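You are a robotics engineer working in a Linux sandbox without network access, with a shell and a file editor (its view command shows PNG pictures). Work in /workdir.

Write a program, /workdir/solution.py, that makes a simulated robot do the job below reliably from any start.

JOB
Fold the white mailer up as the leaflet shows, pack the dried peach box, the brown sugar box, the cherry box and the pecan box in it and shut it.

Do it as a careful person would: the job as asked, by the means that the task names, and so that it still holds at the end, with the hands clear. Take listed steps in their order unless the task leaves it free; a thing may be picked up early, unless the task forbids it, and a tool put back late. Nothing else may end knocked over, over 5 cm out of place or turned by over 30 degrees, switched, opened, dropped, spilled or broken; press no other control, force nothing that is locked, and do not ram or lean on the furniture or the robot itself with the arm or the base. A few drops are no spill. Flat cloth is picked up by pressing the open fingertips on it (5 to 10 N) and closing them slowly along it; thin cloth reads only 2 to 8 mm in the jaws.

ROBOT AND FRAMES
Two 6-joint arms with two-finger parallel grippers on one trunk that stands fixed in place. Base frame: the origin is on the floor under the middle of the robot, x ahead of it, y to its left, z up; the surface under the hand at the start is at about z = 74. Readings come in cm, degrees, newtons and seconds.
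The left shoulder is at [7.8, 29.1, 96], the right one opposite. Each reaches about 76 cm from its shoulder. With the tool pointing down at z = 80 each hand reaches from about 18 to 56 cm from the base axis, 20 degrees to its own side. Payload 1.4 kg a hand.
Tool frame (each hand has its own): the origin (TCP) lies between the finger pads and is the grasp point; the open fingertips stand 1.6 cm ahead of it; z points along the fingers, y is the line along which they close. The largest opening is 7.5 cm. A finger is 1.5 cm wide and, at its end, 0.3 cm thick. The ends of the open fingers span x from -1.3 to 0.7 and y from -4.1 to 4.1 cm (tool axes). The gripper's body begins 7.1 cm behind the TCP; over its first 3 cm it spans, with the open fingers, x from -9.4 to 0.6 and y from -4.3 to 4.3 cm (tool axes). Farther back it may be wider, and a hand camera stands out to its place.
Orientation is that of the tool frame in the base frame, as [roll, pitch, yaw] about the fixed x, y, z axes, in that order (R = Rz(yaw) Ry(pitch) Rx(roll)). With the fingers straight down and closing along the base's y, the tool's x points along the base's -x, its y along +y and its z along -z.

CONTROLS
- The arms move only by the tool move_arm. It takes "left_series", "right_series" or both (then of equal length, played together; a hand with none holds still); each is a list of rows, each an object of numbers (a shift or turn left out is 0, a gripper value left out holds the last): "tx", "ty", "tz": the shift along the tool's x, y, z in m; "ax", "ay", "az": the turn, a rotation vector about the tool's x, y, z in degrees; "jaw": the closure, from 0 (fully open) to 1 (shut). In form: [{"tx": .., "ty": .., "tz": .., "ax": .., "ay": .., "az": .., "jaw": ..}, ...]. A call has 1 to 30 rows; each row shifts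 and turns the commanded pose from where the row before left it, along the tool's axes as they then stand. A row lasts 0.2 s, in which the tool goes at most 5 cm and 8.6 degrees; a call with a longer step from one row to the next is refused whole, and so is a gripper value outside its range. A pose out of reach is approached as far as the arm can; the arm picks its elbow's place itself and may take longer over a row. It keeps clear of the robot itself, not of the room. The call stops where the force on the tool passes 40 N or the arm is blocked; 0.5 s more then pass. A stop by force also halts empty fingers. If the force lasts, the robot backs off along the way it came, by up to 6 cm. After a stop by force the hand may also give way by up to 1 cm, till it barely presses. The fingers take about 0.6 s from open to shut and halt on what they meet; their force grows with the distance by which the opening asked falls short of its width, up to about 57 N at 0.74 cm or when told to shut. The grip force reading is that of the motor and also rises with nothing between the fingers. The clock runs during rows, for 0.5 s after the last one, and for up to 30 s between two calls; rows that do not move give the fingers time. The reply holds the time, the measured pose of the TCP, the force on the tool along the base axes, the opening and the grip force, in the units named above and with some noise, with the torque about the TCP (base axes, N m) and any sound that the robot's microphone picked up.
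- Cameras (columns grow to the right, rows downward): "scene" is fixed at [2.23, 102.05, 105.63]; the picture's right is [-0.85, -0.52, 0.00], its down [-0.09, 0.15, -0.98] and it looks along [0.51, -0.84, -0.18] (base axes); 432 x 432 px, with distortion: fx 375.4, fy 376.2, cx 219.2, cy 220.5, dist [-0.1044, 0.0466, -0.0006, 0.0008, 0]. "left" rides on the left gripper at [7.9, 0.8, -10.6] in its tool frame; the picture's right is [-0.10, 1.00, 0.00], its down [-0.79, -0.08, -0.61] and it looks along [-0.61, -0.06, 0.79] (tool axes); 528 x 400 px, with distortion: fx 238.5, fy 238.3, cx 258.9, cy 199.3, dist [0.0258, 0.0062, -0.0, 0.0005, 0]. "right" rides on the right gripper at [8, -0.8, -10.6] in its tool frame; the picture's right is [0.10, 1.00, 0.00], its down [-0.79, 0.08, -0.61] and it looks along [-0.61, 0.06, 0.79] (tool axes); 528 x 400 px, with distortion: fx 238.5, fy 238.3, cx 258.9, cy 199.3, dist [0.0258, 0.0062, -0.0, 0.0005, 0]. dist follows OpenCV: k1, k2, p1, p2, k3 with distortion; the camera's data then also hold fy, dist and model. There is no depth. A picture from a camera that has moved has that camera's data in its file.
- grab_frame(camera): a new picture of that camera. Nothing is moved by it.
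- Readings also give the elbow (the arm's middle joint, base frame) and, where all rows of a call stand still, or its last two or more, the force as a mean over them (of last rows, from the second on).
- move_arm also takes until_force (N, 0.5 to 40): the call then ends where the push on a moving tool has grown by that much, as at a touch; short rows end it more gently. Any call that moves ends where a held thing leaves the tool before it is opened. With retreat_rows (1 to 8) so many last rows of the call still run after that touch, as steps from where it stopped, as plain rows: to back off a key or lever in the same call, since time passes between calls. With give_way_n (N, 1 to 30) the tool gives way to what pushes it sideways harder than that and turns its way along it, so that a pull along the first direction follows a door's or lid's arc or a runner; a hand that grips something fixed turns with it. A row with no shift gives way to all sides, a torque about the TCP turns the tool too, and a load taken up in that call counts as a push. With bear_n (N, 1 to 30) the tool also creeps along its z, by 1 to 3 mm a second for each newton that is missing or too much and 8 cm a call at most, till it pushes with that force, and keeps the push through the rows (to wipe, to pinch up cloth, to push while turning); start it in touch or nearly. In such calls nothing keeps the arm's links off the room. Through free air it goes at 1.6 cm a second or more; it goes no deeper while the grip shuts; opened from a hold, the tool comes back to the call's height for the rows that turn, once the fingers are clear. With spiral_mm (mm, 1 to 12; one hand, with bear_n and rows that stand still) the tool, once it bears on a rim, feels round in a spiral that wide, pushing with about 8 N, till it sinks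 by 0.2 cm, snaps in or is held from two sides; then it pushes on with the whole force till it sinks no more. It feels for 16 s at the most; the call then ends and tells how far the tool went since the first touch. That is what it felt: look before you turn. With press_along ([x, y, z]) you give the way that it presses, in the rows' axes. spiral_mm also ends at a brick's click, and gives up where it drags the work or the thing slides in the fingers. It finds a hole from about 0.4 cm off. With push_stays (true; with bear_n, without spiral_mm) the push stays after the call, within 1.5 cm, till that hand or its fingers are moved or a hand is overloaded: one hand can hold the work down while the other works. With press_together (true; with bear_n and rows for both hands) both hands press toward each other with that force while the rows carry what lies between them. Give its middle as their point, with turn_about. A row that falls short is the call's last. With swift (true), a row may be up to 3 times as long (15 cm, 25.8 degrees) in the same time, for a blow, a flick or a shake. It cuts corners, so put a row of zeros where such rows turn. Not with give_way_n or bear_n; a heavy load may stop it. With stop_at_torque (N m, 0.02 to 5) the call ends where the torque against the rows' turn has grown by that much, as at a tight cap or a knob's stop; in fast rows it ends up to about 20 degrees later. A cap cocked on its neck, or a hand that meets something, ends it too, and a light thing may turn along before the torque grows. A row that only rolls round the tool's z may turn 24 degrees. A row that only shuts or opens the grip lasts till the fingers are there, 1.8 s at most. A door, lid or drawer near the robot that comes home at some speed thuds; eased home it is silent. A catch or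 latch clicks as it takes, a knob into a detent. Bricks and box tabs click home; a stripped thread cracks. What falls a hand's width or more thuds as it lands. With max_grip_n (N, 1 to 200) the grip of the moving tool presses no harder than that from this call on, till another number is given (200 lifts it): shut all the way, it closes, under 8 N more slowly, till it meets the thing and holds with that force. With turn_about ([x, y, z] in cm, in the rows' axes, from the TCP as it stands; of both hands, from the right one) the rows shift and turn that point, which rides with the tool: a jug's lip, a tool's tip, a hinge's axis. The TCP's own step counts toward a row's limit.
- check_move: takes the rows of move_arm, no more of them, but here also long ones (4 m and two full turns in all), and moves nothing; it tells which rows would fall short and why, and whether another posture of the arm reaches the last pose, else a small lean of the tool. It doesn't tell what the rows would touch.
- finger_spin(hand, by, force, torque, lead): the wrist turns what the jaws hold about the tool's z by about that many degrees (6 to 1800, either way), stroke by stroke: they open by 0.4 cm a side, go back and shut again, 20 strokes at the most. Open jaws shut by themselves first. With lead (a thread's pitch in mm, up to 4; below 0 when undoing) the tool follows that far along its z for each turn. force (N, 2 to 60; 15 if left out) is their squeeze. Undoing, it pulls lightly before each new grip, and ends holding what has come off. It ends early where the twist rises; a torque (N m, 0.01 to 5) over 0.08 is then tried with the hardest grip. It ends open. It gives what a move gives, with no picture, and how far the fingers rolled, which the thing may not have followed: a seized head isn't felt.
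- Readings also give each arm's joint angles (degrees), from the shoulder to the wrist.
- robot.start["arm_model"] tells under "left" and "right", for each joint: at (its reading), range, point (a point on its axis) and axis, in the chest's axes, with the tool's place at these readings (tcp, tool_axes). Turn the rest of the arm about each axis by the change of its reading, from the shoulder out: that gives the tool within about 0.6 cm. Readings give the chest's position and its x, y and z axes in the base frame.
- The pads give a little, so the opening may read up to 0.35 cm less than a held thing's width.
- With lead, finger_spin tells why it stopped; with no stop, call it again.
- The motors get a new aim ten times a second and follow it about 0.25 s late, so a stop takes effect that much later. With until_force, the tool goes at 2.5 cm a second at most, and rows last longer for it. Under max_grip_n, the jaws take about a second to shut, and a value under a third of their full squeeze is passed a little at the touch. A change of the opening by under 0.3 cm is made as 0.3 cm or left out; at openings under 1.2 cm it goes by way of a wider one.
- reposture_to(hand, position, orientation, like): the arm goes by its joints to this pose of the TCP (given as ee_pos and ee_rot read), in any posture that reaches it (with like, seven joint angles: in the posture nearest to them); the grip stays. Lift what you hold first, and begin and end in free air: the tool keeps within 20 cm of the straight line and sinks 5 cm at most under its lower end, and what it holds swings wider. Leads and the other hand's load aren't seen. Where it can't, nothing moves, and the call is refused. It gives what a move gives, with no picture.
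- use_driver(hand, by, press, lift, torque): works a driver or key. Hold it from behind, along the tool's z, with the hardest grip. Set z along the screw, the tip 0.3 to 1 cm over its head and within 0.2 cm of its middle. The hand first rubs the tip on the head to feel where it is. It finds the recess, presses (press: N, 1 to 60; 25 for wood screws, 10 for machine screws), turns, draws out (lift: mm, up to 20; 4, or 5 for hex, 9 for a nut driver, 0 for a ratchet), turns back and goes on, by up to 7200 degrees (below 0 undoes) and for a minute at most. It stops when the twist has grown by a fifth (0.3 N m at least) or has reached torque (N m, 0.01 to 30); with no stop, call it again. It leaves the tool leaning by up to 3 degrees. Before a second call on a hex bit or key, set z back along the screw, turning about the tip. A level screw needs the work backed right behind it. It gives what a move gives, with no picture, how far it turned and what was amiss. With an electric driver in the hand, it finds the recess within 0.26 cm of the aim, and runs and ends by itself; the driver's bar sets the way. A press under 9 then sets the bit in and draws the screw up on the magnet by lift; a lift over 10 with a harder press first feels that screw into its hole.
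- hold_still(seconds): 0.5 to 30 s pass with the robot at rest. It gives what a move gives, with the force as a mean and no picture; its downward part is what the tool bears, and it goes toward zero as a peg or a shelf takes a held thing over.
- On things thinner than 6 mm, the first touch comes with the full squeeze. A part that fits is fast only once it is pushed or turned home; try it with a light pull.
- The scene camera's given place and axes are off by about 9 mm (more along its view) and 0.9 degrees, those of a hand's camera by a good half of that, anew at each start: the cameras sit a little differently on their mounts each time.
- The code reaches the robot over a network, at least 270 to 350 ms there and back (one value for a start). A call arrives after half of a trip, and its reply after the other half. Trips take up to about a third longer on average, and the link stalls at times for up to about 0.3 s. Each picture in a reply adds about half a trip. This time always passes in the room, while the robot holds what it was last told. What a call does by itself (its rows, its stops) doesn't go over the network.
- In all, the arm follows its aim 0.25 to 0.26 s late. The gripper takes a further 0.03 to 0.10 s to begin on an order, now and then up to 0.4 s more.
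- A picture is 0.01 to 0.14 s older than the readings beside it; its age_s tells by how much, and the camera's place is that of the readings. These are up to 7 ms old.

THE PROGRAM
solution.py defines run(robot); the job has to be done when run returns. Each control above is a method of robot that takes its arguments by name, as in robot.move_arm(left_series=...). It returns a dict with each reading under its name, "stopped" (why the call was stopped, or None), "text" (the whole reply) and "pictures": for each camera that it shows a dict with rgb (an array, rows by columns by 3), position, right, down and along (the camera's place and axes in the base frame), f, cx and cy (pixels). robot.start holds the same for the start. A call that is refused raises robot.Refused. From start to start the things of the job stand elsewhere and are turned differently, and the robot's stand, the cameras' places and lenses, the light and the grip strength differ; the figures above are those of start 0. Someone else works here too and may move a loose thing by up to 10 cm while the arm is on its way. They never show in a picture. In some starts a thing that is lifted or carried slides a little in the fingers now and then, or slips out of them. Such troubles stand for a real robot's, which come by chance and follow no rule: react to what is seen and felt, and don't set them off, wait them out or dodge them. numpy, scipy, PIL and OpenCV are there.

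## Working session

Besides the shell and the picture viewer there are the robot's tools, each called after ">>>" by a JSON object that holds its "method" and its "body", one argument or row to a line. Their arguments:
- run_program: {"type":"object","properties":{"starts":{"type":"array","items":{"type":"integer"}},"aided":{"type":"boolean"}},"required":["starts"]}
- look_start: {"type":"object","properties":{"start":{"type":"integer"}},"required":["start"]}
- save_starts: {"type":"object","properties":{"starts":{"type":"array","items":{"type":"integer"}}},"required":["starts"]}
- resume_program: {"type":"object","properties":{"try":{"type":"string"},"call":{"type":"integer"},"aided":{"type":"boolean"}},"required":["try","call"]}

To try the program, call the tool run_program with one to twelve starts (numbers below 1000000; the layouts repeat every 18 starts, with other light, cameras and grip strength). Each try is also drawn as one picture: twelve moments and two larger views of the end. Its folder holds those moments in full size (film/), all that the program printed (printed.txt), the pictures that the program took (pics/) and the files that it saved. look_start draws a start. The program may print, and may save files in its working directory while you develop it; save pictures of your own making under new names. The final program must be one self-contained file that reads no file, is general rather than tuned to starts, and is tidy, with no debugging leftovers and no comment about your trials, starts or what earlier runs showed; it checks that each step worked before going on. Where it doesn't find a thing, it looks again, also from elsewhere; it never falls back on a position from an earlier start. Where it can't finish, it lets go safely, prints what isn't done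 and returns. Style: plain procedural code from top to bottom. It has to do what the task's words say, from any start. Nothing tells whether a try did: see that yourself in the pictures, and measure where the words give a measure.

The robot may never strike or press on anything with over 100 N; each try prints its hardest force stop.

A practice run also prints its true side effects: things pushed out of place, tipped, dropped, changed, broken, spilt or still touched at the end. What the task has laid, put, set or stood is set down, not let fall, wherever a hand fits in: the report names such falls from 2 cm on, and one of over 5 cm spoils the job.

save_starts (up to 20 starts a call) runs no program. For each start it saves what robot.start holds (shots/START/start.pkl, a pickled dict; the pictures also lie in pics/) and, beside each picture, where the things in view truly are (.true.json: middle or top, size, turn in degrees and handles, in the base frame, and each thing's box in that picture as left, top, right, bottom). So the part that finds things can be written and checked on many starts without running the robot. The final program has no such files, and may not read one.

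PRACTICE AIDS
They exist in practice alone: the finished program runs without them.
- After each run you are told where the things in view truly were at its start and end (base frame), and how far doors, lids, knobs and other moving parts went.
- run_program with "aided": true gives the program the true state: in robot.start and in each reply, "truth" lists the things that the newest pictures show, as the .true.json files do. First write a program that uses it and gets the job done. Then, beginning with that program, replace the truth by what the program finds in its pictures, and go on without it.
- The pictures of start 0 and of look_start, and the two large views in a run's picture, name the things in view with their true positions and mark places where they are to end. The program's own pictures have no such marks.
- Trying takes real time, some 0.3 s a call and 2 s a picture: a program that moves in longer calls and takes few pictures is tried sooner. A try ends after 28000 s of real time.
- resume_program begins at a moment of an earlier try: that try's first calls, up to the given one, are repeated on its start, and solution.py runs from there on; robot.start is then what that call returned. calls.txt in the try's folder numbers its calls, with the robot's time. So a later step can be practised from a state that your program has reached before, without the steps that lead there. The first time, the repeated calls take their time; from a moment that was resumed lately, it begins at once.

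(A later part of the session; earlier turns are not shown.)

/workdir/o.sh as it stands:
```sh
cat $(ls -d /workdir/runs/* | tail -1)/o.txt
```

```bash
cd /workdir; sh o.sh
```

```text
56 ear l(-4.8 7.7 3.0) e(0.2 -0.1 0.2) F(-1 -1 -0) w3.98 F=83 B=83 lfe=124 rbe=-44 M[40.7, -0.3, 74.1] 2 t0 
57 pinch l(-6.0 5.8 2.6) e(-0.2 0.4 -0.4) F(-0 -2 -0) w1.55 lfe=165 M[40.7, -0.4, 74.1] 1 t0 
58 open l(-3.6 6.5 2.9) e(-0.7 -0.0 -0.3) F(2 0 1) w6.35 lfe=84 
59 off l(-3.7 6.8 3.1) e(-0.2 0.1 -0.2) F(1 -1 -0) w6.33 
60 free 
63 ear l(4.4 7.2 3.0) e(-0.1 0.1 -0.2) F(0 -2 -1) w4.0 B=89 lbe=126 
64 pinch l(5.9 6.2 2.8) e(0.2 0.8 -0.2) F(1 -4 -2) w1.52 B=85 L=-57 lbe=163 lW=30 
65 open l(3.6 6.9 2.7) e(0.7 -0.1 -0.1) F(-1 1 0) w6.3 F=82 B=87 lfe=85 lbe=102 lW=21 
66 off l(3.6 7.2 2.7) e(0.1 -0.0 -0.1) F(-1 1 1) w6.35 F=82 B=86 lfe=83 lbe=97 
67 free B=87 lfe=82 lbe=84 
71 touch4 l(0.2 25.9 0.1) e(-0.2 0.8 -0.0) F(0 -7 -4) 
72 touch4 l(0.2 25.2 0.1) e(-0.2 0.1 -0.0) F(0 -8 -5) 
74 load l(0.3 25.2 0.2) e(0.0 -0.1 0.0) F(-0 -5 -5) 
75 pry l(0.2 21.9 6.3) e(-0.0 -0.4 -0.3) F(-0 -4 -1) lt=34 lI=22 
76 free lt=12 lI=6 
77 under l(0.1 23.4 0.2) e(-0.3 0.3 -0.1) F(1 -2 -1) 
78 (14, 45, 5.2, 40, -1, 1, 0) l(-0.3 20.5 6.8) e(-0.0 -0.0 0.1) F(-0 -2 -1) lO=15 lt=28 lI=16 
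79 (45, 48, 4.8, 35, -1.5, 0, 0) l(-0.2 15.2 10.9) e(0.1 -0.1 0.1) F(0 -2 -2) lO=45 lt=30 lI=17 
80 (75, 52, 4.6, 22, -1.5, -1, 7.5) l(-0.5 11.8 10.6) e(-0.2 -0.8 0.3) F(0 -0 -2) w7.5 B=85 lfe=88 lbe=88 lO=82 lt=27 lI=15 
81 (86, 75, 4.6, 30, -1.5, -2, 7.5) l(-0.8 9.5 7.9) e(-0.4 0.4 0.2) F(1 -4 -4) w7.47 lfe=90 lbe=90 lO=90 lt=42 lI=20 
82 (88, 92, 4.6, 38, -1.5, -3, 7.5) l(-0.9 8.9 7.3) e(-0.6 0.8 1.5) F(5 -14 -17) w7.47 lfe=92 lbe=93 lt=48 lI=13 
83 (91, 98, 4.2, -4) l(-0.7 8.3 7.8) e(-0.3 0.7 2.2) F(5 -19 -22) w6.17 lfe=95 lbe=99 lO=91 lt=49 lI=11 M[40.8, -0.5, 74.1] 2 t0 
84 (91, 120, 3.8, -4) l(-0.6 7.8 6.1) e(-0.1 -0.2 1.2) F(2 -7 -9) w4.58 B=85 lfe=102 lbe=110 lO=92 lt=78 lI=22 M[40.9, -0.6, 74.1] 2 t0 
left the tool
86 (91, 145, 3.8, -4) l(-0.4 8.4 4.7) e(-0.1 0.0 0.5) F(1 -5 -6) w3.08 lfe=94 lbe=94 lO=91 lt=74 lI=68 
left the tool
88 (91, 165, 3.8, -3.5) l(-0.4 9.0 4.3) e(-0.0 0.0 0.4) F(1 -4 -4) w1.85 lfe=92 lbe=90 lt=76 lI=88 
89 (91, 180, 3.8, -3) l(-0.3 9.1 4.2) e(-0.0 -0.3 0.4) F(-0 -3 -1) w1.4 lbe=92 lt=75 lI=96 
90 shut l(-0.3 9.1 4.2) e(-0.0 -0.2 0.4) F(-0 -3 -1) w1.4 lI=97 
91 f l(-0.4 9.0 4.2) e(-0.0 -0.3 0.5) F(0 -3 -17) w1.38 lt=74 lI=97 
93 free l(-0.1 8.5 4.3) e(0.2 -0.9 0.6) F(-0 -2 -1) w3.0 lfe=89 lbe=89 lO=89 lt=63 lI=87 
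```

```bash
cd /workdir && ls && cat kin.py model.py dev.py
```

```text
CAL.pkl
V.pkl
an.py
cal0.py
cal1.py
dev.py
dry.py
e1.py
e10.py
e11.py
e12.py
e13.py
e14.py
e15.py
e16.py
e17.py
e18.py
e19.py
e2.py
e3.py
e4.py
e5.py
e6.py
e7.py
e8.py
e9.py
fit0.py
fit1.py
fit2.py
kin.py
lib0.py
mk.sh
model.py
mont.py
mot.py
o.sh
o.txt
pan.py
pics
prim.py
q.py
runs
shots
show.py
solution.py
start0
t1.py
t2.py
t3.py
v
import numpy as np, cv2, pickle
from scipy.spatial.transform import Rotation as Rot
np.set_printoptions(precision=2,suppress=True,linewidth=200)
def rotm(rpy): return Rot.from_euler('xyz',rpy,degrees=True).as_matrix()
def rv(v): return Rot.from_rotvec(v,degrees=True).as_matrix()
def rvec(R): return Rot.from_matrix(R).as_rotvec(degrees=True)
def Rx(a):
    c,s=np.cos(np.radians(a)),np.sin(np.radians(a)); return np.array([[1,0,0],[0,c,-s],[0,s,c]])
def Ry(a):
    c,s=np.cos(np.radians(a)),np.sin(np.radians(a)); return np.array([[c,0,s],[0,1,0],[-s,0,c]])
def Rz(a):
    c,s=np.cos(np.radians(a)),np.sin(np.radians(a)); return np.array([[c,-s,0],[s,c,0],[0,0,1]])
DOWN=np.diag([-1.,1,-1])
SIDE={'left':1,'right':-1}
def pose(r,h): return np.array(r[h+'_ee_pos'],float),rotm(r[h+'_ee_rot'])
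def joints(r,h): return np.array(r[h+'_joint angles'],float)[[0,1,3,4,5,6]]
UPPER,FORE,BEND,WRIST,HAND,CRANK=26.4,25.224,13.76,7.39,16.64,4.40
LIM=np.array([[-148,173],[-88,118],[2,175],[-88,88],[2,178],[-118,118]],float)
def frames(h,q):
    s=SIDE[h]; R1=Rz(-s*q[0]); b=np.array([6,30*s,96.]); p2=b+R1@[2,0,0]
    p3=p2+R1@Ry(q[1])@[0,0,UPPER]; p4=p3+R1@Ry(q[1]+q[2]-BEND)@[0,0,FORE]
    R4=R1@Ry(q[1]+q[2]+q[3]); p5=p4+R4@[0,0,WRIST]
    R=R4@Rx(-s*(q[4]-90))@Rz(-s*q[5]); p=p5+R@[CRANK,0,HAND]
    pts=np.array([b,p2,p3,p4,p5,p5]); ax=np.array([[0,0,-s],R1[:,1],R1[:,1],R1[:,1],-s*R4[:,0],-s*R[:,2]])
    return p,R,pts,ax
def fk(h,q): return frames(h,q)[:2]
def jac(h,q):
    p,R,pts,ax=frames(h,q); return np.vstack([np.cross(ax,p-pts).T,ax.T])
def ik(h,p,R):
    s=SIDE[h]; w=np.asarray(p)-R@[CRANK,0,HAND]-[6,30*s,96]
    a=np.degrees(np.arctan2(w[1],w[0])); R1=Rz(a); z=R1.T@R[:,2]
    pitch=np.degrees(np.arctan2(z[0],z[2]))%360
    L=Ry(pitch).T@R1.T@R
    roll=np.degrees(np.arctan2(-L[1,2],L[2,2])); spin=np.degrees(np.arctan2(-L[0,1],L[0,0]))
    u=np.hypot(w[0],w[1])-2-WRIST*np.sin(np.radians(pitch)); v=w[2]-WRIST*np.cos(np.radians(pitch))
    c=(u*u+v*v-UPPER**2-FORE**2)/(2*UPPER*FORE); e=np.arccos(np.clip(c,-1,1))
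    q2=np.degrees(np.arctan2(u,v)-np.arctan2(FORE*np.sin(e),UPPER+FORE*np.cos(e)))
    q3=np.degrees(e)+BEND
    q=np.array([-s*a,q2,q3,pitch-q2-q3,90-s*roll,-s*spin])
    if c>1: q[2]=-100*(c-1)
    return q
def margin(q): return min((q-LIM[:,0]).min(),(LIM[:,1]-q).min(),q[2]-20)
# arm error model
PRIOR=np.r_[0,0,0,1.0,0,0, .05,.05,.5,.6, [-.08]*6, 0,0,0, 0,0,0, 0,0,0, 0,0,0]
SIGMA=np.r_[.6,.6,.6,1.5,1.5,2.5, .06,.12,.3,.3, [.05]*6, .6,.4,.6, .4,.7,.1, .4,.4,.5, .4,.4,.4]
def grav(h,q):
    p,R,pts,ax=frames(h,q)
    c=np.array([pts[0],(pts[1]+pts[2])/2,(pts[2]+pts[3])/2,(pts[3]+pts[4])/2,pts[4]+R[:,2]*3,pts[4]+R[:,2]*8]); m=np.array([0,1.47,.98,.47,.4,.6])
    d=np.cumsum((m[:,None]*c)[::-1],0)[::-1]-np.cumsum(m[::-1])[::-1,None]*pts
    return .0981*(d[:,0]*ax[:,1]-d[:,1]*ax[:,0])
def true_pose(h,q,sg,X,g=None):
    g=grav(h,q) if g is None else g
    p,R=fk(h,q+X[:6]+np.r_[0,X[6:10],0]*g+X[10:16]*sg)
    b=np.array([6,30*SIDE[h],96]); B=rv(X[19:22])
    return b+B@(p-b)+X[16:19],B@R
def true_cam(tool,mount,X): return tool[0]+tool[1]@(mount[0]+X[22:25]),tool[1]@rv(X[25:28])@mount[1]
LOG=[]; CMD={}; ST={}
def init(robot):
    ST['robot']=robot; ST['r']=robot.start
    for h in SIDE: CMD[h]=pose(robot.start,h)
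    rec('start',robot.start)
def rec(kind,r,**k):
    d={a:b for a,b in r.items() if a!='pictures'}; d['pictures']=dict(r.get('pictures',{}))
    LOG.append(dict(kind=kind,r=d,cmd=dict(CMD),**k))
def dump(): pickle.dump(LOG,open('log.pkl','wb'))
def row(a,b,jaw=None):
    t=a[1].T@(b[0]-a[0])/100; w=rvec(a[1].T@b[1])
    d=dict(zip(('tx','ty','tz','ax','ay','az'),map(float,[*t,*w])))
    if jaw is not None: d['jaw']=float(jaw)
    return d
def line(a,b,v=3,w=6,n=None):
    a=(np.array(a[0],float),a[1]); b=(np.array(b[0],float),b[1]); r=rvec(a[1].T@b[1])
    n=n or int(max(1,np.ceil(np.linalg.norm(b[0]-a[0])/v),np.ceil(np.linalg.norm(r)/w)))
    return [(a[0]+(b[0]-a[0])*i/n,a[1]@rv(r*i/n)) for i in range(1,n+1)]
def jline(h,a,b):
    qa,qb=ik(h,*a),ik(h,*b); n=1
    while True:
        P=[a]+[fk(h,qa+(qb-qa)*i/n) for i in range(1,n+1)]
        if all(np.linalg.norm(x[0]-y[0])<3.5 and np.linalg.norm(rvec(x[1].T@y[1]))<7.5 for x,y in zip(P,P[1:])): return P[1:]
        n+=1
def play(paths,jaw={},**kw):
    n=max(map(len,paths.values()))
    paths={h:list(P)+[P[-1]]*(n-len(P)) for h,P in paths.items()}
    for h,P in paths.items():
        for x in P:
            if margin(ik(h,*x))<0: dump(); raise Exception(f'reach {h} {x[0]} {ik(h,*x)}')
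    for i in range(0,n,30):
        a={}
        for h,P in paths.items():
            Q=[CMD[h]]+P[i:i+30]; a[h+'_series']=[row(x,y,jaw.get(h)) for x,y in zip(Q,Q[1:])]; CMD[h]=Q[-1]
        r=ST['r']=ST['robot'].move_arm(**a,**kw); rec('move',r)
        if r['stopped'] or 'out of reach' in r['text']: print(len(LOG)-1,'STOP',r['stopped'],[l for l in r['text'].split('\n') if 'reach' in l]); break
    return r
def go(h,p,R,jaw=None,v=3,w=6,**kw): return play({h:line(CMD[h],(p,R),v,w)},{h:jaw},**kw)
def jgo(h,p,R,jaw=None): return play({h:jline(h,CMD[h],(np.array(p,float),R))},{h:jaw})
def grab(c):
    r=ST['robot'].grab_frame(camera=c); rec('grab',r,cam=c,last=LOG[-1].get('last',LOG[-1]['r'])); return r
def truth(r):
    t=r['truth']; t=t if isinstance(t,list) else t['things']
    return {x['name'].replace('white mailer ',''):x for x in t}
```

```bash
cd /workdir && cat mot.py pan.py
```

```text
import copy
HANDS=('left','right')
KP=np.array([80,80,80,10,10,10.])
TIP=np.array([0,0,1.6])
class A: pass
class Stop(Exception): pass
ARM={h:A() for h in HANDS}
OUT=[]
def setup(robot,run='003_start2',resume=None):
    init(robot); C=pickle.load(open('/workdir/CAL.pkl','rb'))
    for h,a in ARM.items():
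        a.X,a.mount=C[run,h]; a.lag=np.array([.25,1.2,.85,.85,.85,.75]); a.q=ik(h,*CMD[h]); a.s=np.zeros(6); a.F=np.zeros(3); a.u=a.q.copy()
        a.pose=true_pose(h,a.q,a.s,a.X); a.w=robot.start[h+'_width']; a.trim=np.zeros(6)
    if resume:
        import glob
        LOG[:]=pickle.load(open(glob.glob(f'/workdir/runs/{resume[0]}*/log.pkl')[0],'rb'))[:resume[1]+1]; e=[x for x in LOG if 'arm' in x][-1]
        for h in HANDS: ARM[h].__dict__.update(e['arm'][h]); CMD[h]=e['cmd'][h]
        ST['r']=e['r']; ANG.update(e.get('ang',{})); BOX.update(e.get('box',{}))
def load_of(h,q,F):
    p,R,pts,ax=frames(h,q); return (np.cross(ax,p+R@TIP-pts)@F[:3]+(ax@F[3:] if len(F)>3 else 0))/100
def actual(h,q,F):
    a=ARM[h]; return true_pose(h,q-np.r_[.05,a.X[6:10],.6]*load_of(h,q,F),a.s,a.X)
def solve(h,P,F=np.zeros(3)):
    a=ARM[h]; t=ik(h,*P); q=t-a.X[:6]
    if t[2]<=0: return t
    for _ in range(3): q=q+t-ik(h,*actual(h,q,F))
    return q
def read(h): return ik(h,*pose(ST['r'],h))
def force(h):
    a=ARM[h]; q=read(h); t=np.radians(ik(h,*CMD[h])-q-a.lag*a.s)*KP; w=1/(np.radians(a.lag)*KP)
    return np.linalg.lstsq(np.array([load_of(h,q,f) for f in np.eye(3)]).T*w[:,None],t*w,rcond=None)[0]
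def now(h): return actual(h,read(h),force(h) if ARM[h].F.any() else np.zeros(3))
def command(h,P,F):
    a=ARM[h]; q=solve(h,P,F); u=q+np.degrees(load_of(h,q,F)/KP)+a.trim
    a.s=np.clip(a.s+(u-a.u)/.1,-1,1); a.u=u; a.q=q; a.pose=P; a.F=F
    return fk(h,np.clip(u+a.lag*a.s,LIM[:,0]+.5,LIM[:,1]-.5))
def hull(w):
    P=[[x,s*y,z] for s in (1,-1) for x,y,z in ((.6,w/2+.3,1.6),(-.5,w/2+.3,1.6),(-9,w/2+2.4,-5.3),(.6,w/2+2.4,-5.3),(-9.4,4.3,-6.3),(.6,4.3,-6.3),(-9.4,4.3,-8.5),(.6,4.3,-8.5),(-7.2,2.8,-20),(-1.6,2.8,-20),(10.6,2.2,-10),(10.6,2.2,-13))]
    P=np.array(P); t=np.linspace(0,1,5)[:,None,None,None]
    return np.r_[(P[:20,None]*t+P[None,:20]*(1-t)).reshape(-1,3),P[20:]]
def slab(P,w):
    X=hull(w)@P[1].T+P[0]; return np.hypot(np.maximum(X[:,0]-15,0),np.maximum(abs(X[:,2]-84.5)-3,0)).min()
def balls(h,P,w):
    pts=frames(h,ik(h,*P))[2]; t=np.linspace(0,1,9)[:,None]; d=pts[4]-pts[3]; ax=frames(h,ik(h,*P))[3]
    X=np.r_[hull(w)@P[1].T+P[0]]; Y=np.r_[pts[2]+t*(pts[3]-pts[2]),pts[3]+t[::4]*d,pts[4]+SIDE[h]*ax[4]*7*t[::4]]
    return np.r_[X,Y],np.r_[np.zeros(len(X)),np.full(len(Y),3.3)]
def apart(a,b):
    from scipy.spatial.distance import cdist
    return (cdist(a[0],b[0])-a[1][:,None]-b[1]).min()
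def six(F): return np.r_[F,np.zeros(6)][:6]
def W(p=None,R=None,w=None,F=None,v=2.5,n=None): return dict(p=p,R=R,w=w,F=F,v=v,n=n)
def move(left=None,right=None,**kw):
    S={}
    for h,ws in (('left',left),('right',right)):
        if ws is None: continue
        a=ARM[h]; S[h]=[(CMD[h],a.w)]
        for x in ([ws] if isinstance(ws,dict) else ws):
            P=line(a.pose,(a.pose[0] if x['p'] is None else x['p'],a.pose[1] if x['R'] is None else x['R']),x['v'],5,x['n'])
            F0=six(a.F); F1=F0 if x['F'] is None else six(x['F']); w0=a.w; a.w=w0 if x['w'] is None else x['w']
            for i,y in enumerate(P):
                if margin(solve(h,y))<2 or solve(h,y)[4]<17: print('REACH',len(LOG),h,y[0],solve(h,y)); assert ST.get('dry') or margin(solve(h,y))>-3
                f=(i+1)/len(P); S[h].append((command(h,y,F0+(F1-F0)*f),a.w))
    return send({h:S[h][1:] for h in S},**kw)
def send(S,**kw):
    import re
    n=max(map(len,S.values())); rows={h:[] for h in S}
    S={h:[(CMD[h],0)]+S[h]+[S[h][-1]]*(n-len(S[h])) for h in S}
    for i in range(1,n+1):
        k=max(len(line(S[h][i-1][0],S[h][i][0],4.8,8.4)) for h in S)
        for h in S: rows[h]+=[(y,S[h][i][1]) for y in line(S[h][i-1][0],S[h][i][0],n=k)]
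    if ST.get('dry'):
        g=[apart(*[balls(k,*(rows[k][i] if k in S else (CMD[k],ARM[k].w))) for k in HANDS]) for i in range(len(rows[h]))]
        if min(g)<1.6: print('ARMS',len(LOG),np.argmin(g),len(g),round(min(g),1))
    for i in range(0,len(rows[h]),30):
        arg={}
        for h in S:
            arg[h+'_series']=[]
            for y,w in rows[h][i:i+30]:
                if slab(y,w)<1.6: ST.get('dry') and print('SLAB',len(LOG),h,y[0],slab(y,w))
                arg[h+'_series'].append(row(CMD[h],y,np.clip(1-w/7.5,0,1))); CMD[h]=y
        r=ST['r']=ST['robot'].move_arm(**arg,**kw); rec('move',r,want={h:ARM[h].pose for h in HANDS},now={h:now(h) for h in HANDS},tag=ST.get('tag',''),arm={h:copy.deepcopy(ARM[h].__dict__) for h in HANDS},ang=dict(ANG),box=dict(BOX))
        if 'left the tool' in (r['stopped'] or ''):
            k=i+int(re.search(r'row (\d+)',r['stopped'])[1])-1; OUT.append('left the tool')
            rest={h:rows[h][k:] if h in S else [(CMD[h],ARM[h].w)] for h in HANDS}
            for h in HANDS: CMD[h]=pose(r,h); rest[h]=rest[h][:1]*2+rest[h]
            return send(rest,**kw)
        if r['stopped'] or 'out of reach' in r['text']: dump(); raise Stop(f"{r['stopped']} {[l for l in r['text'].splitlines() if 'reach' in l]}")
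    return r
def tag(s): ST['tag']=s
AB={'front wall':'F','back wall':'B','lid':'L','tuck flap':'T'}
for s_ in ('left','right'):
    for n_,a_ in (('front ear','fe'),('back ear','be'),('outer wall','O'),('wall top','t'),('inner wall','I'),('lid wing','W')): AB[s_+' '+n_]=s_[0]+a_
ANG={a:0. for a in AB.values()}; BOX={}
def sync():
    T=truth(ST['r']); s=''
    for n,a in AB.items():
        if n in T:
            if abs(T[n]['now']-ANG[a])>.5: s+=f" {a}={T[n]['now']:.0f}"; ANG[a]=T[n]['now']
    if 'white mailer' in T:
        m=T['white mailer']; c=np.array(m['centre'][:2]+[74.]); M=Rz(m['yaw']+90)
        if not BOX or np.linalg.norm(c-BOX['c'])>.01 or abs(M-BOX['M']).max()>1e-4 or m['tilt']: s+=f" M{m['centre']} {m['yaw']+90:.0f} t{m['tilt']}"
        BOX.update(c=c,M=M)
    return s
def flip(h): return np.diag([1.,SIDE[h],1])
def at(h,p,R,tip=TIP,F=None,**k):
    S=flip(h); M=BOX['M']@S; R=M@R@DOWN@S; return W(BOX['c']+M@p-R@S@tip,R,F=None if F is None else np.r_[M@six(F)[:3],SIDE[h]*M@six(F)[3:]],**k)
def push(h,F,n=3): return W(F=BOX['M']@flip(h)@(np.zeros(3)+F),n=n)
def where(h,tip=TIP):
    p,R=now(h); return flip(h)@BOX['M'].T@(p+R@flip(h)@tip-BOX['c'])
def do(h,*ws): return move(**{h:list(ws)})
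def other(h): return 'left' if h=='right' else 'right'
def note(s,*hs):
    t=sync(); M=BOX['M']; f=lambda v,d=1:'('+' '.join(f'{x:.{d}f}' for x in v)+')'
    for h in hs: s+=f" {h[0]}{f(where(h))} e{f(flip(h)@M.T@(now(h)[0]-ARM[h].pose[0]))} F{f(flip(h)@M.T@force(h),0)}"+(f" w{ST['r'][h+'_width']}" if ST['r'][h+'_width']>.05 else '')
    OUT.append(f"{len(LOG)-1} {s}{t} "+' '.join(l for l in ST['r'].get('text','').splitlines() if 'sound' in l.lower() or 'heard' in l or 'click' in l)); open('o.txt','w').write('\n'.join(OUT)+'\n')
def resync():
    for h,a in ARM.items():
        CMD[h]=pose(ST['r'],h); a.q=a.u=read(h); a.s=np.zeros(6); a.F=np.zeros(3); a.pose=now(h)
    move(**{h:W(ARM[h].pose[0]+[0,0,5]) for h in HANDS})
    for h in HANDS:
        r=ST['r']=ST['robot'].reposture_to(hand=h,position=list(map(float,CMD[h][0])),orientation=list(map(float,Rot.from_matrix(CMD[h][1]).as_euler('xyz',degrees=True)))); rec('move',r)
def run(robot):
    import traceback
    try: main(robot)
    except Exception as e:
        t=traceback.extract_tb(e.__traceback__); OUT.append(f"EXC {len(LOG)-1} {repr(e)[:230]} "+'>'.join(f'{x.name}:{x.lineno}' for x in t[1:]))
        if ST.get('dry'): print(OUT[-1])
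    dump(); open('o.txt','w').write('\n'.join(OUT)+'\n')
def release(h,w):
    a=ARM[h]; m=pose(ST['r'],h); Q=[CMD[h]]+line(CMD[h],m,1,2); CMD[h]=m
    r=ST['r']=ST['robot'].move_arm(**{h+'_series':[row(x,y) for x,y in zip(Q,Q[1:])]+[{'tx':0.},{'jaw':1-w/7.5}]})
    if 'out of reach' in r['text']: CMD[h]=pose(r,h); OUT.append('release short')
    a.q=a.u=read(h); a.s=np.zeros(6); a.F=np.zeros(3); a.pose=now(h); a.w=w
    rec('move',r,arm={h:copy.deepcopy(ARM[h].__dict__) for h in HANDS},ang=dict(ANG))
def wait(t):
    r=ST['r']=ST['robot'].hold_still(seconds=t); rec('wait',r)
# panel: parent, hinge point in the flat blank, fold axis, outline
def mirror(P): return P+[(x,-y) for x,y in P[::-1]]
def across(P): return P+[(-x,y) for x,y in P[::-1]]
PAN={'floor':(None,(0,0),(1,0),mirror([(-6.15,9.83),(6.15,9.83)])),
 'F':('floor',(-6.15,0),(0,1),mirror([(-13.43,1),(-13.43,9.5),(-6.15,9.5)])+[(-12.7,-.7),(-12.43,0),(-12.7,.7)]),
 'B':('floor',(6.15,0),(0,-1),mirror([(6.15,9.5),(13.45,9.5)])),
 'L':('B',(13.45,0),(0,-1),mirror([(13.45,8.8),(25.45,8.8)])),
 'T':('L',(25.45,0),(0,-1),mirror([(25.45,8.27),(29.82,8.27),(30.97,7.96),(31.81,7.12),(32.12,5.97)]))}
for k_,s_ in (('l',1),('r',-1)):
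    m_=lambda P:[(x,s_*y) for x,y in P]; ear_=[(6.4,9.5),(6.4,14.85),(6.8,15.22),(11.65,15.22),(13.03,12.75),(13.2,9.5)]
    PAN[k_+'fe']=('F',(0,9.5*s_),(s_,0),m_([(-x,y) for x,y in ear_]))
    PAN[k_+'be']=('B',(0,9.5*s_),(s_,0),m_(ear_))
    PAN[k_+'O']=('floor',(0,9.83*s_),(s_,0),m_(across([(6.29,9.83),(6.29,17.13)])))
    PAN[k_+'t']=(k_+'O',(0,17.13*s_),(s_,0),m_(across([(6.1,17.13),(5.87,17.82)])))
    PAN[k_+'I']=(k_+'t',(0,17.82*s_),(s_,0),m_(across([(5.87,17.82),(5.6,24.88),(4.3,24.88),(4.2,25.2),(2.2,25.2),(2.1,24.88)])))
    PAN[k_+'W']=('L',(0,8.66*s_),(s_,0),m_([(13.75,8.66),(13.85,9.8),(14.25,10.9),(15,12),(16,13.05),(17.2,14.1),(18.7,15.11),(22.5,15.11),(24.75,8.66)]))
def placed(ang):
    T={None:(np.array([0,0,.14]),np.eye(3))}
    for k,(par,o,ax,P) in PAN.items():
        o=np.array([*o,0.]); Q=(Rx(ax[0]*ang.get(k,0)) if ax[0] else Ry(ax[1]*ang.get(k,0))); p,R=T[par]; T[k]=p+R@(o-Q@o),R@Q
    return T
def samples(k,d=.5):
    P=np.array(PAN[k][3],np.float32); lo,hi=P.min(0),P.max(0)
    G=[(x,y) for x in np.arange(lo[0],hi[0],d) for y in np.arange(lo[1],hi[1],d) if cv2.pointPolygonTest(P,(float(x),float(y)),False)>=0]
    E=[a+(b-a)*t for a,b in zip(P,np.roll(P,-1,0)) for t in np.arange(0,1,d/np.linalg.norm(b-a))]
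    return np.c_[np.array(G+E),np.zeros(len(G+E))]
SAMP={}
def boxd(X,lo,hi):
    d=np.maximum(np.array(lo)-X,X-hi); return np.linalg.norm(np.maximum(d,0),axis=1)+np.minimum(d.max(1),0)
def hand_dist(X,w):
    x,y,z=X.T; y=abs(y); t=1.6-z
    D={'fin':np.max([x-.6,(-.5-1.29*t-x)/1.63,-9.2-x,w/2-y,(y-w/2-.23-.3*t)/1.04,-t,t-7.9],0),'body':boxd(X,[-9.4,-4.3,-8.5],[.6,4.3,-6.3]),
       'wr':boxd(X,[-7.4,-3,-20],[-1.4,3,-8.5]),'cam':boxd(X,[7.2,-2.2,-13],[10.2,2.2,-10]),'rod':boxd(X,[-2,-1.2,-12.5],[8,1.2,-10.5])}
    return D
def clear(x,w,ang,skip=(),lim=1):
    if not SAMP: SAMP.update({k:samples(k) for k in PAN})
    T=placed(ang); out=[]
    for k in PAN:
        X=((SAMP[k]@T[k][1].T+T[k][0])@BOX['M'].T+BOX['c']-x['p'])@x['R']
        for n,d in hand_dist(X,w).items():
            if d.min()-.14<lim and not(k in skip and n=='fin'): out.append(f'{n}-{k}:{d.min()-.14:.1f}')
    return ' '.join(out)
def chk(h,x,w=0,ang=None,skip=()):
    q=ik(h,x['p'],x['R']); z=(hull(w)@x['R'].T+x['p'])[:,2].min()-74
    return f"{q.round(0).astype(int)} m{margin(q):.0f} z{z:.1f} s{slab((x['p'],x['R']),w):.0f} "+(clear(x,w,ang,skip) if ang else '')
```

```bash
cd /workdir && cat prim.py e18.py e19.py mk.sh o.sh
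```

```text
UP=np.array([0,0,1.])
def wing(B,L,Wd,psi,s=7.0,d=3.2,F=0):
    Q=Ry(-(F+B+L)); p=np.array([-6.15,0,.14])+Ry(-F)@[12.3,0,0]+Ry(-F-B)@[7.3,0,0]+Q@[s,8.66,0]; Q=Q@Rx(Wd)
    return p+Q@[0,d,0],Q@Rz(-psi)@Rx(-90)
def chain(O,d,r,x=0): return np.array([x,9.83,.14])+Rx(O)@[0,7.3,0]+Rx(O+d/2)@[0,.69,0]+Rx(O+d)@[0,r,-.14]
def rise(h,dz): return W(ARM[h].pose[0]+dz*UP)
def drag(c,yaw):
    R=Rz(-70); P=np.array([-1,19.5,.3])
    move(**{h:[at(h,P+9*UP,R,w=0),at(h,P+UP,R),at(h,P,R,n=3),push(h,-6*UP,4)] for h in SIDE})
    aim=np.array([*c,74.]),Rz(yaw); cc,MM=BOX['c'],BOX['M']
    for it in range(3):
        d=aim[0]-BOX['c']; Q=aim[1]@BOX['M'].T
        if np.linalg.norm(d)<.5 and abs(rvec(Q)[2])<1.5: break
        cc=cc+d; MM=Q@MM; BOX.update(c=cc,M=MM)
        move(**{h:at(h,P,R,n=8,F=flip(h)@MM.T@d/np.linalg.norm(d)*3.5+[0,0,-6]) for h in SIDE}); note('drag')
    move(**{h:[at(h,where(h),R,F=0,n=2),at(h,P+9*UP,R)] for h in SIDE}); note('dragged')
def hold(h,p,R,f=14,lat=(0,0),z=5,w=0): do(h,at(h,[*p,z],R,w=w),at(h,[*p,1.3],R,v=1.5),at(h,[*p,.3],R,n=3),push(h,[0,0,-3],3),push(h,[*lat,-f],5))
def unhold(h,z=4): do(h,push(h,0),rise(h,z))
def pry(h,edge,inward,R,tip,r,top,f=5,lift=2):
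    edge=np.array([*edge,0.]); u=np.array([*inward,0.]); z=UP; ax=np.cross(z,u); o=other(h); Fo=ARM[o].F[:3]
    do(h,at(h,edge-.8*u+4*z,R,tip,w=0),at(h,edge-.8*u+z,R,tip,n=3),at(h,edge-.8*u,R,tip,n=3),push(h,-3*z,3),at(h,edge,R,tip,n=3,F=3*u-3.5*z))
    for lat,dn in ((6,4),(8,4),(8,2.7),(8,1.4),(8,0)):
        do(h,push(h,lat*u-dn*z)); note(f'touch{dn}',h)
        if (where(h,tip)-edge)@u>-.45: break
    p=where(h,tip)*[1,1,0]
    do(h,at(h,p,R,tip,n=2,F=u-4.5*z),W(n=1))
    move(**{h:push(h,f*u-5*z,5),o:W(F=Fo-BOX['M']@flip(h)@u*max(f-6,0),n=5)}); note('load',h)
    p0=where(h,tip)*[1,1,0]
    do(h,*[at(h,p0+r*u-rv(ax*a)@u*r,R,tip,F=rv(ax*a)@(f*u+(min(a/10,1)*(lift+2)-2)*z),n=1) for a in np.r_[0:16:1.6,np.linspace(16,top,8)]]); note('pry',h)
    p=where(h,tip); move(**{h:[at(h,p,R,tip,F=0,n=3),at(h,edge-1.5*u+p[2]*z,R,tip)],o:W(F=Fo,n=3)}); note('free')
def carry(h,c,yaw,ks):
    c0=BOX['c']; y0=rvec(BOX['M'])[2]; ws=[]
    for t,(p,R) in zip(np.linspace(0,1,len(ks)),ks):
        BOX.update(c=c0+t*(np.r_[c,74]-c0),M=Rz(y0+t*(yaw-y0))); ws.append(at(h,p,R,F=0,n=1))
    do(h,*ws)
PSI=12
def tilted(t,F,Wd=40):
    p,R=wing(0,0,Wd,PSI,F=F); e=np.array([-13.43,0,0]); return e+Ry(-t)@(p-e),Ry(-t)@R
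def back_wall(h):
    o=other(h)
    hold(o,(15,3),Rx(-30)@Ry(-10))
    R=Ry(-12); do(h,at(h,[20,17,6],R)); grab(h)
    pry(h,(20.3,15.1),(0,-1),R,(.5,-.25,1.6),6.45,45,5,2)
    p,R=wing(0,0,40,PSI)
    do(h,at(h,p+[0,5,3],R,w=5),at(h,p+[0,4,.6],R),at(h,p+[0,0,.6],R,n=4)); note('scoop',h)
    do(h,at(h,p,R,w=0,n=5)); note('grip',h); grab('scene')
    H=Rx(-30)@Rz(-90); unhold(o,6); do(o,at(o,[-3,8,11],H))
    do(h,*[at(h,*tilted(t,0),n=1) for t in range(2,15,2)])
    carry(h,(40,0),0,[tilted(t,0) for t in np.linspace(14,32,14)]); B=dict(BOX); note('tilt',h); BOX.update(B)
    do(o,at(o,[-9.3,0,6],H))
    move(**{o:[at(o,[-9.3,0,2.8],H,n=3),at(o,[-9,0,.3],H,F=-5*UP,n=6),push(o,-14*UP,5)],h:[W(n=3),at(h,*tilted(0,38),n=6)]}); note('pinned',o); BOX.update(B)
    do(h,*[at(h,*wing(3,0,40,PSI,F=a),F=Ry(-a)@[0,0,1],n=1) for a in range(40,77,4)]); note('front',h); BOX.update(B)
    do(h,*[at(h,*wing(0,0,40,PSI,F=a),F=0,n=1) for a in range(72,31,-5)]); note('half',h); BOX.update(B)
    H=Ry(-15)@H; unhold(o,6); do(o,at(o,[-4,0,5],H),at(o,[-3,0,2.8],H,n=3))
    move(**{o:[at(o,[-3,0,.3],H,F=-7*UP,n=8),push(o,[2.5,0,-17],5)],h:[at(h,*wing(48*t,4*t,40-6*t,PSI,F=32-32*t),F=0,n=1) for t in np.arange(1,11)/10]}); note('floor',o,h); grab(h)
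    K=[(48,4,34,0,0,0),(62,-6,28,-4,1.5,40),(85,-24,22,-5.5,-3,45),(105,-40,20,-6,-6,40),(120,-53,20,-5,-8,28),(135,-66,20,-3.5,-10,14),(150,-79,20,-2,-13,0),(166,-93,20,-1,-17,-10),(125,-62,22,0,-2,0)]
    for a,b in zip(K,K[1:]):
        do(h,*[at(h,*wing(*k[:3],PSI),F=[k[3],0,k[4],0,k[5],0],n=1) for k in np.linspace(a,b,6)[1:]]); note(f'{b[:2]}',h)
        if b[0]==166: wait(20)
    do(h,*[at(h,*wing(*k,PSI),F=0,n=1) for k in np.linspace((125,-62,22),(96,-52,25),6)]); note('back',h)
    release(h,4); do(h,at(h,*wing(96,-52,25,PSI,d=9))); grab('scene'); note('free')
    do(h,at(h,[2,22,14],Rx(-40)@Rz(-40))); unhold(o,3); note('away')
arc=lambda a,r,y:np.array([-6.15,y,.14])+Ry(a)@[-r,0,-.14]
def front_wall(h):
    o=other(h); Y=5; tip=(.3,.25,1.6); P=lambda a,f,r=5.6:at(h,arc(a,r,Y),Ry(min(0,max(a-110,-18)))@Rx(-40)@Rz(-90),tip,F=Ry(a)@[0,0,f],n=1)
    R=Rx(-30)@Rz(-90); do(h,at(h,[-13,10,9],R,w=0))
    hold(o,(2.2,4.5),Ry(-2)@Rx(-42)@Rz(-90),15,(-1.5,0),3); grab(h)
    do(h,dict(P(25,0,8.5),n=None),P(20,0,7),P(30,1,6.3),*[P(a,3) for a in range(40,136,8)],*[P(a,(a-120)/3.3) for a in range(138,167,4)],W(n=2)); note('over',h); wait(12); note('waited',h)
    do(h,P(158,8),P(152,4),P(145,2),*[P(a,0) for a in range(135,70,-8)],at(h,[-10,Y+3,11],R,tip)); note('free')
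def ears(h,front=(True,False)):
    o=other(h); R=Rx(-44)@Rz(84)
    if len(front)>1:
        do(h,at(h,[-6,22,12],Rx(-25)@Rz(-45)),at(h,[-6,22,11],Rx(-30)@Rz(30)))
        hold(o,(0,2),Rx(-30)@Rz(-90),15,(0,-1.5),3,7)
    for fr in front:
        s=1 if fr else -1
        def P(e,f,b=4.3,w=None,lean=0):
            n=np.array([s*np.cos(np.radians(e)),-np.sin(np.radians(e)),0]); p=np.array([s*(-6.15+lean+b*np.sin(np.radians(e))),9.5+b*np.cos(np.radians(e)),3])-.3*n
            w=max(0,s*p[0]+6.15-lean+np.interp(e,(90,125),(1.8,.3))) if w is None else w
            return at(h,p,R,(0,-s*(w/2+.1),1.6),w=w,F=f*n*[e<90,1,0],n=1)
        do(h,at(h,[-12.3*s,21,6],R,w=0),at(h,[-12.3*s,16,3.5],R),at(h,[-11.7*s,12.5,3.5],R,n=3)); grab(h)
        do(h,*[P(e,np.interp(e,(-30,0),(0,2))) for e in range(-45,126,10)]); note('ear',h)
        move(**{h:[P(135,1),P(145,1),P(155,0),P(166,0),W(n=3)]},max_grip_n=9); note('pinch',h)
        move(**{h:[at(h,[s*(l-6.29),6.7,3],R,(0,s*w/2,1.6),w=w,n=1) for w,l in ((2.4,0),(3.4,0),(4.4,0),(5.4,0),(6.3,0),(6.3,.3),(6.3,.3))]},max_grip_n=200); note('open',h)
        do(h,at(h,[s*-6.6,7,3],R,(0,s*3.15,1.6),n=3)); note('off',h)
        p=ARM[h].pose[0]+BOX['M']@flip(h)@[0,7,1]; do(h,W(p,v=1),W(p+BOX['M']@flip(h)@[0,7,2])); note('free')
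def side(h):
    R=Ry(-15); tip=(.5,-.25,1.6); z=UP
    do(h,at(h,[0,27,8],R,w=0)); grab(h)
    pry(h,(0,24.88),(0,-1),R,tip,8.7,48,5.5,1.5)
    Q=Rx(-40)@R
    do(h,at(h,[0,26.5,2],Q,tip),at(h,[0,26,.4],Q,tip,n=4),at(h,[0,22.8,.4],Q,tip,n=4)); note('under',h)
    P=lambda o,d,r,t,fy,fz,w:at(h,chain(o,d,r,-.8),Rx(-t)@R,(.5,-w/2-.2,1.6),w=w,F=[0,fy,fz],n=1)
    K=[(0,0,5.5,40,0,0,0),(14,45,5.2,40,-1,1,0),(45,48,4.8,35,-1.5,0,0),(75,52,4.6,22,-1.5,-1,7.5),(86,75,4.6,30,-1.5,-2,7.5),(88,92,4.6,38,-1.5,-3,7.5)]
    for a,b in zip(K,K[1:]):
        do(h,*[P(*k) for k in np.linspace(a,b,7)[1:]]); note(f'{b}',h)
    def P(o,d,r,fy):
        a=chain(o,d,r,-.8); b=np.array([-.8,9.83,.14])+Rx(o)@[0,7.3-min(r,3.8),-.14]; w=np.linalg.norm(a-b)
        return at(h,(a+b)/2,Rx(np.degrees(np.arctan2(b[2]-a[2],b[1]-a[1])))@R,(.5,0,1.6),w=w,F=[0,fy,-4*np.sin(np.radians(d))],n=1)
    K=[(86,92,4.6,-2),(91,98,4.2,-4),(91,120,3.8,-4),(91,145,3.8,-4),(91,165,3.8,-3.5),(91,180,3.8,-3)]
    for a,b in zip(K,K[1:]):
        do(h,*[P(*k) for k in np.linspace(a,b,6)[1:]]); note(f'{b}',h)
    do(h,W(w=0,n=3)); note('shut',h)
def main(robot):
    setup(robot); grab('scene'); sync()
    drag((28.5,0),0); back_wall('left'); front_wall('left'); unhold('right',3); ears('left'); side('left'); h='left'
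    do(h,push(h,[0,-3,-15],4)); note('f',h); do(h,push(h,[0,-3,0],4))
    move(left=[W(w=w,n=1) for w in (1.3,1.6,2,2.5,3)]); note('free',h)
def main(robot):
    setup(robot,resume=('056',51)); h='left'; ears(h); side(h)
    do(h,push(h,[0,-3,-15],4)); note('f',h); do(h,push(h,[0,-3,0],4))
    move(left=[W(w=w,n=1) for w in (1.3,1.6,2,2.5,3)]); note('free',h)
cat kin.py model.py dev.py mot.py pan.py prim.py $1 > solution.py; python3 dry.py 2>&1 | cut -c1-200 | awk 'NR<10 || /dry/ || /EXC/'
cat $(ls -d /workdir/runs/* | tail -1)/o.txt
```

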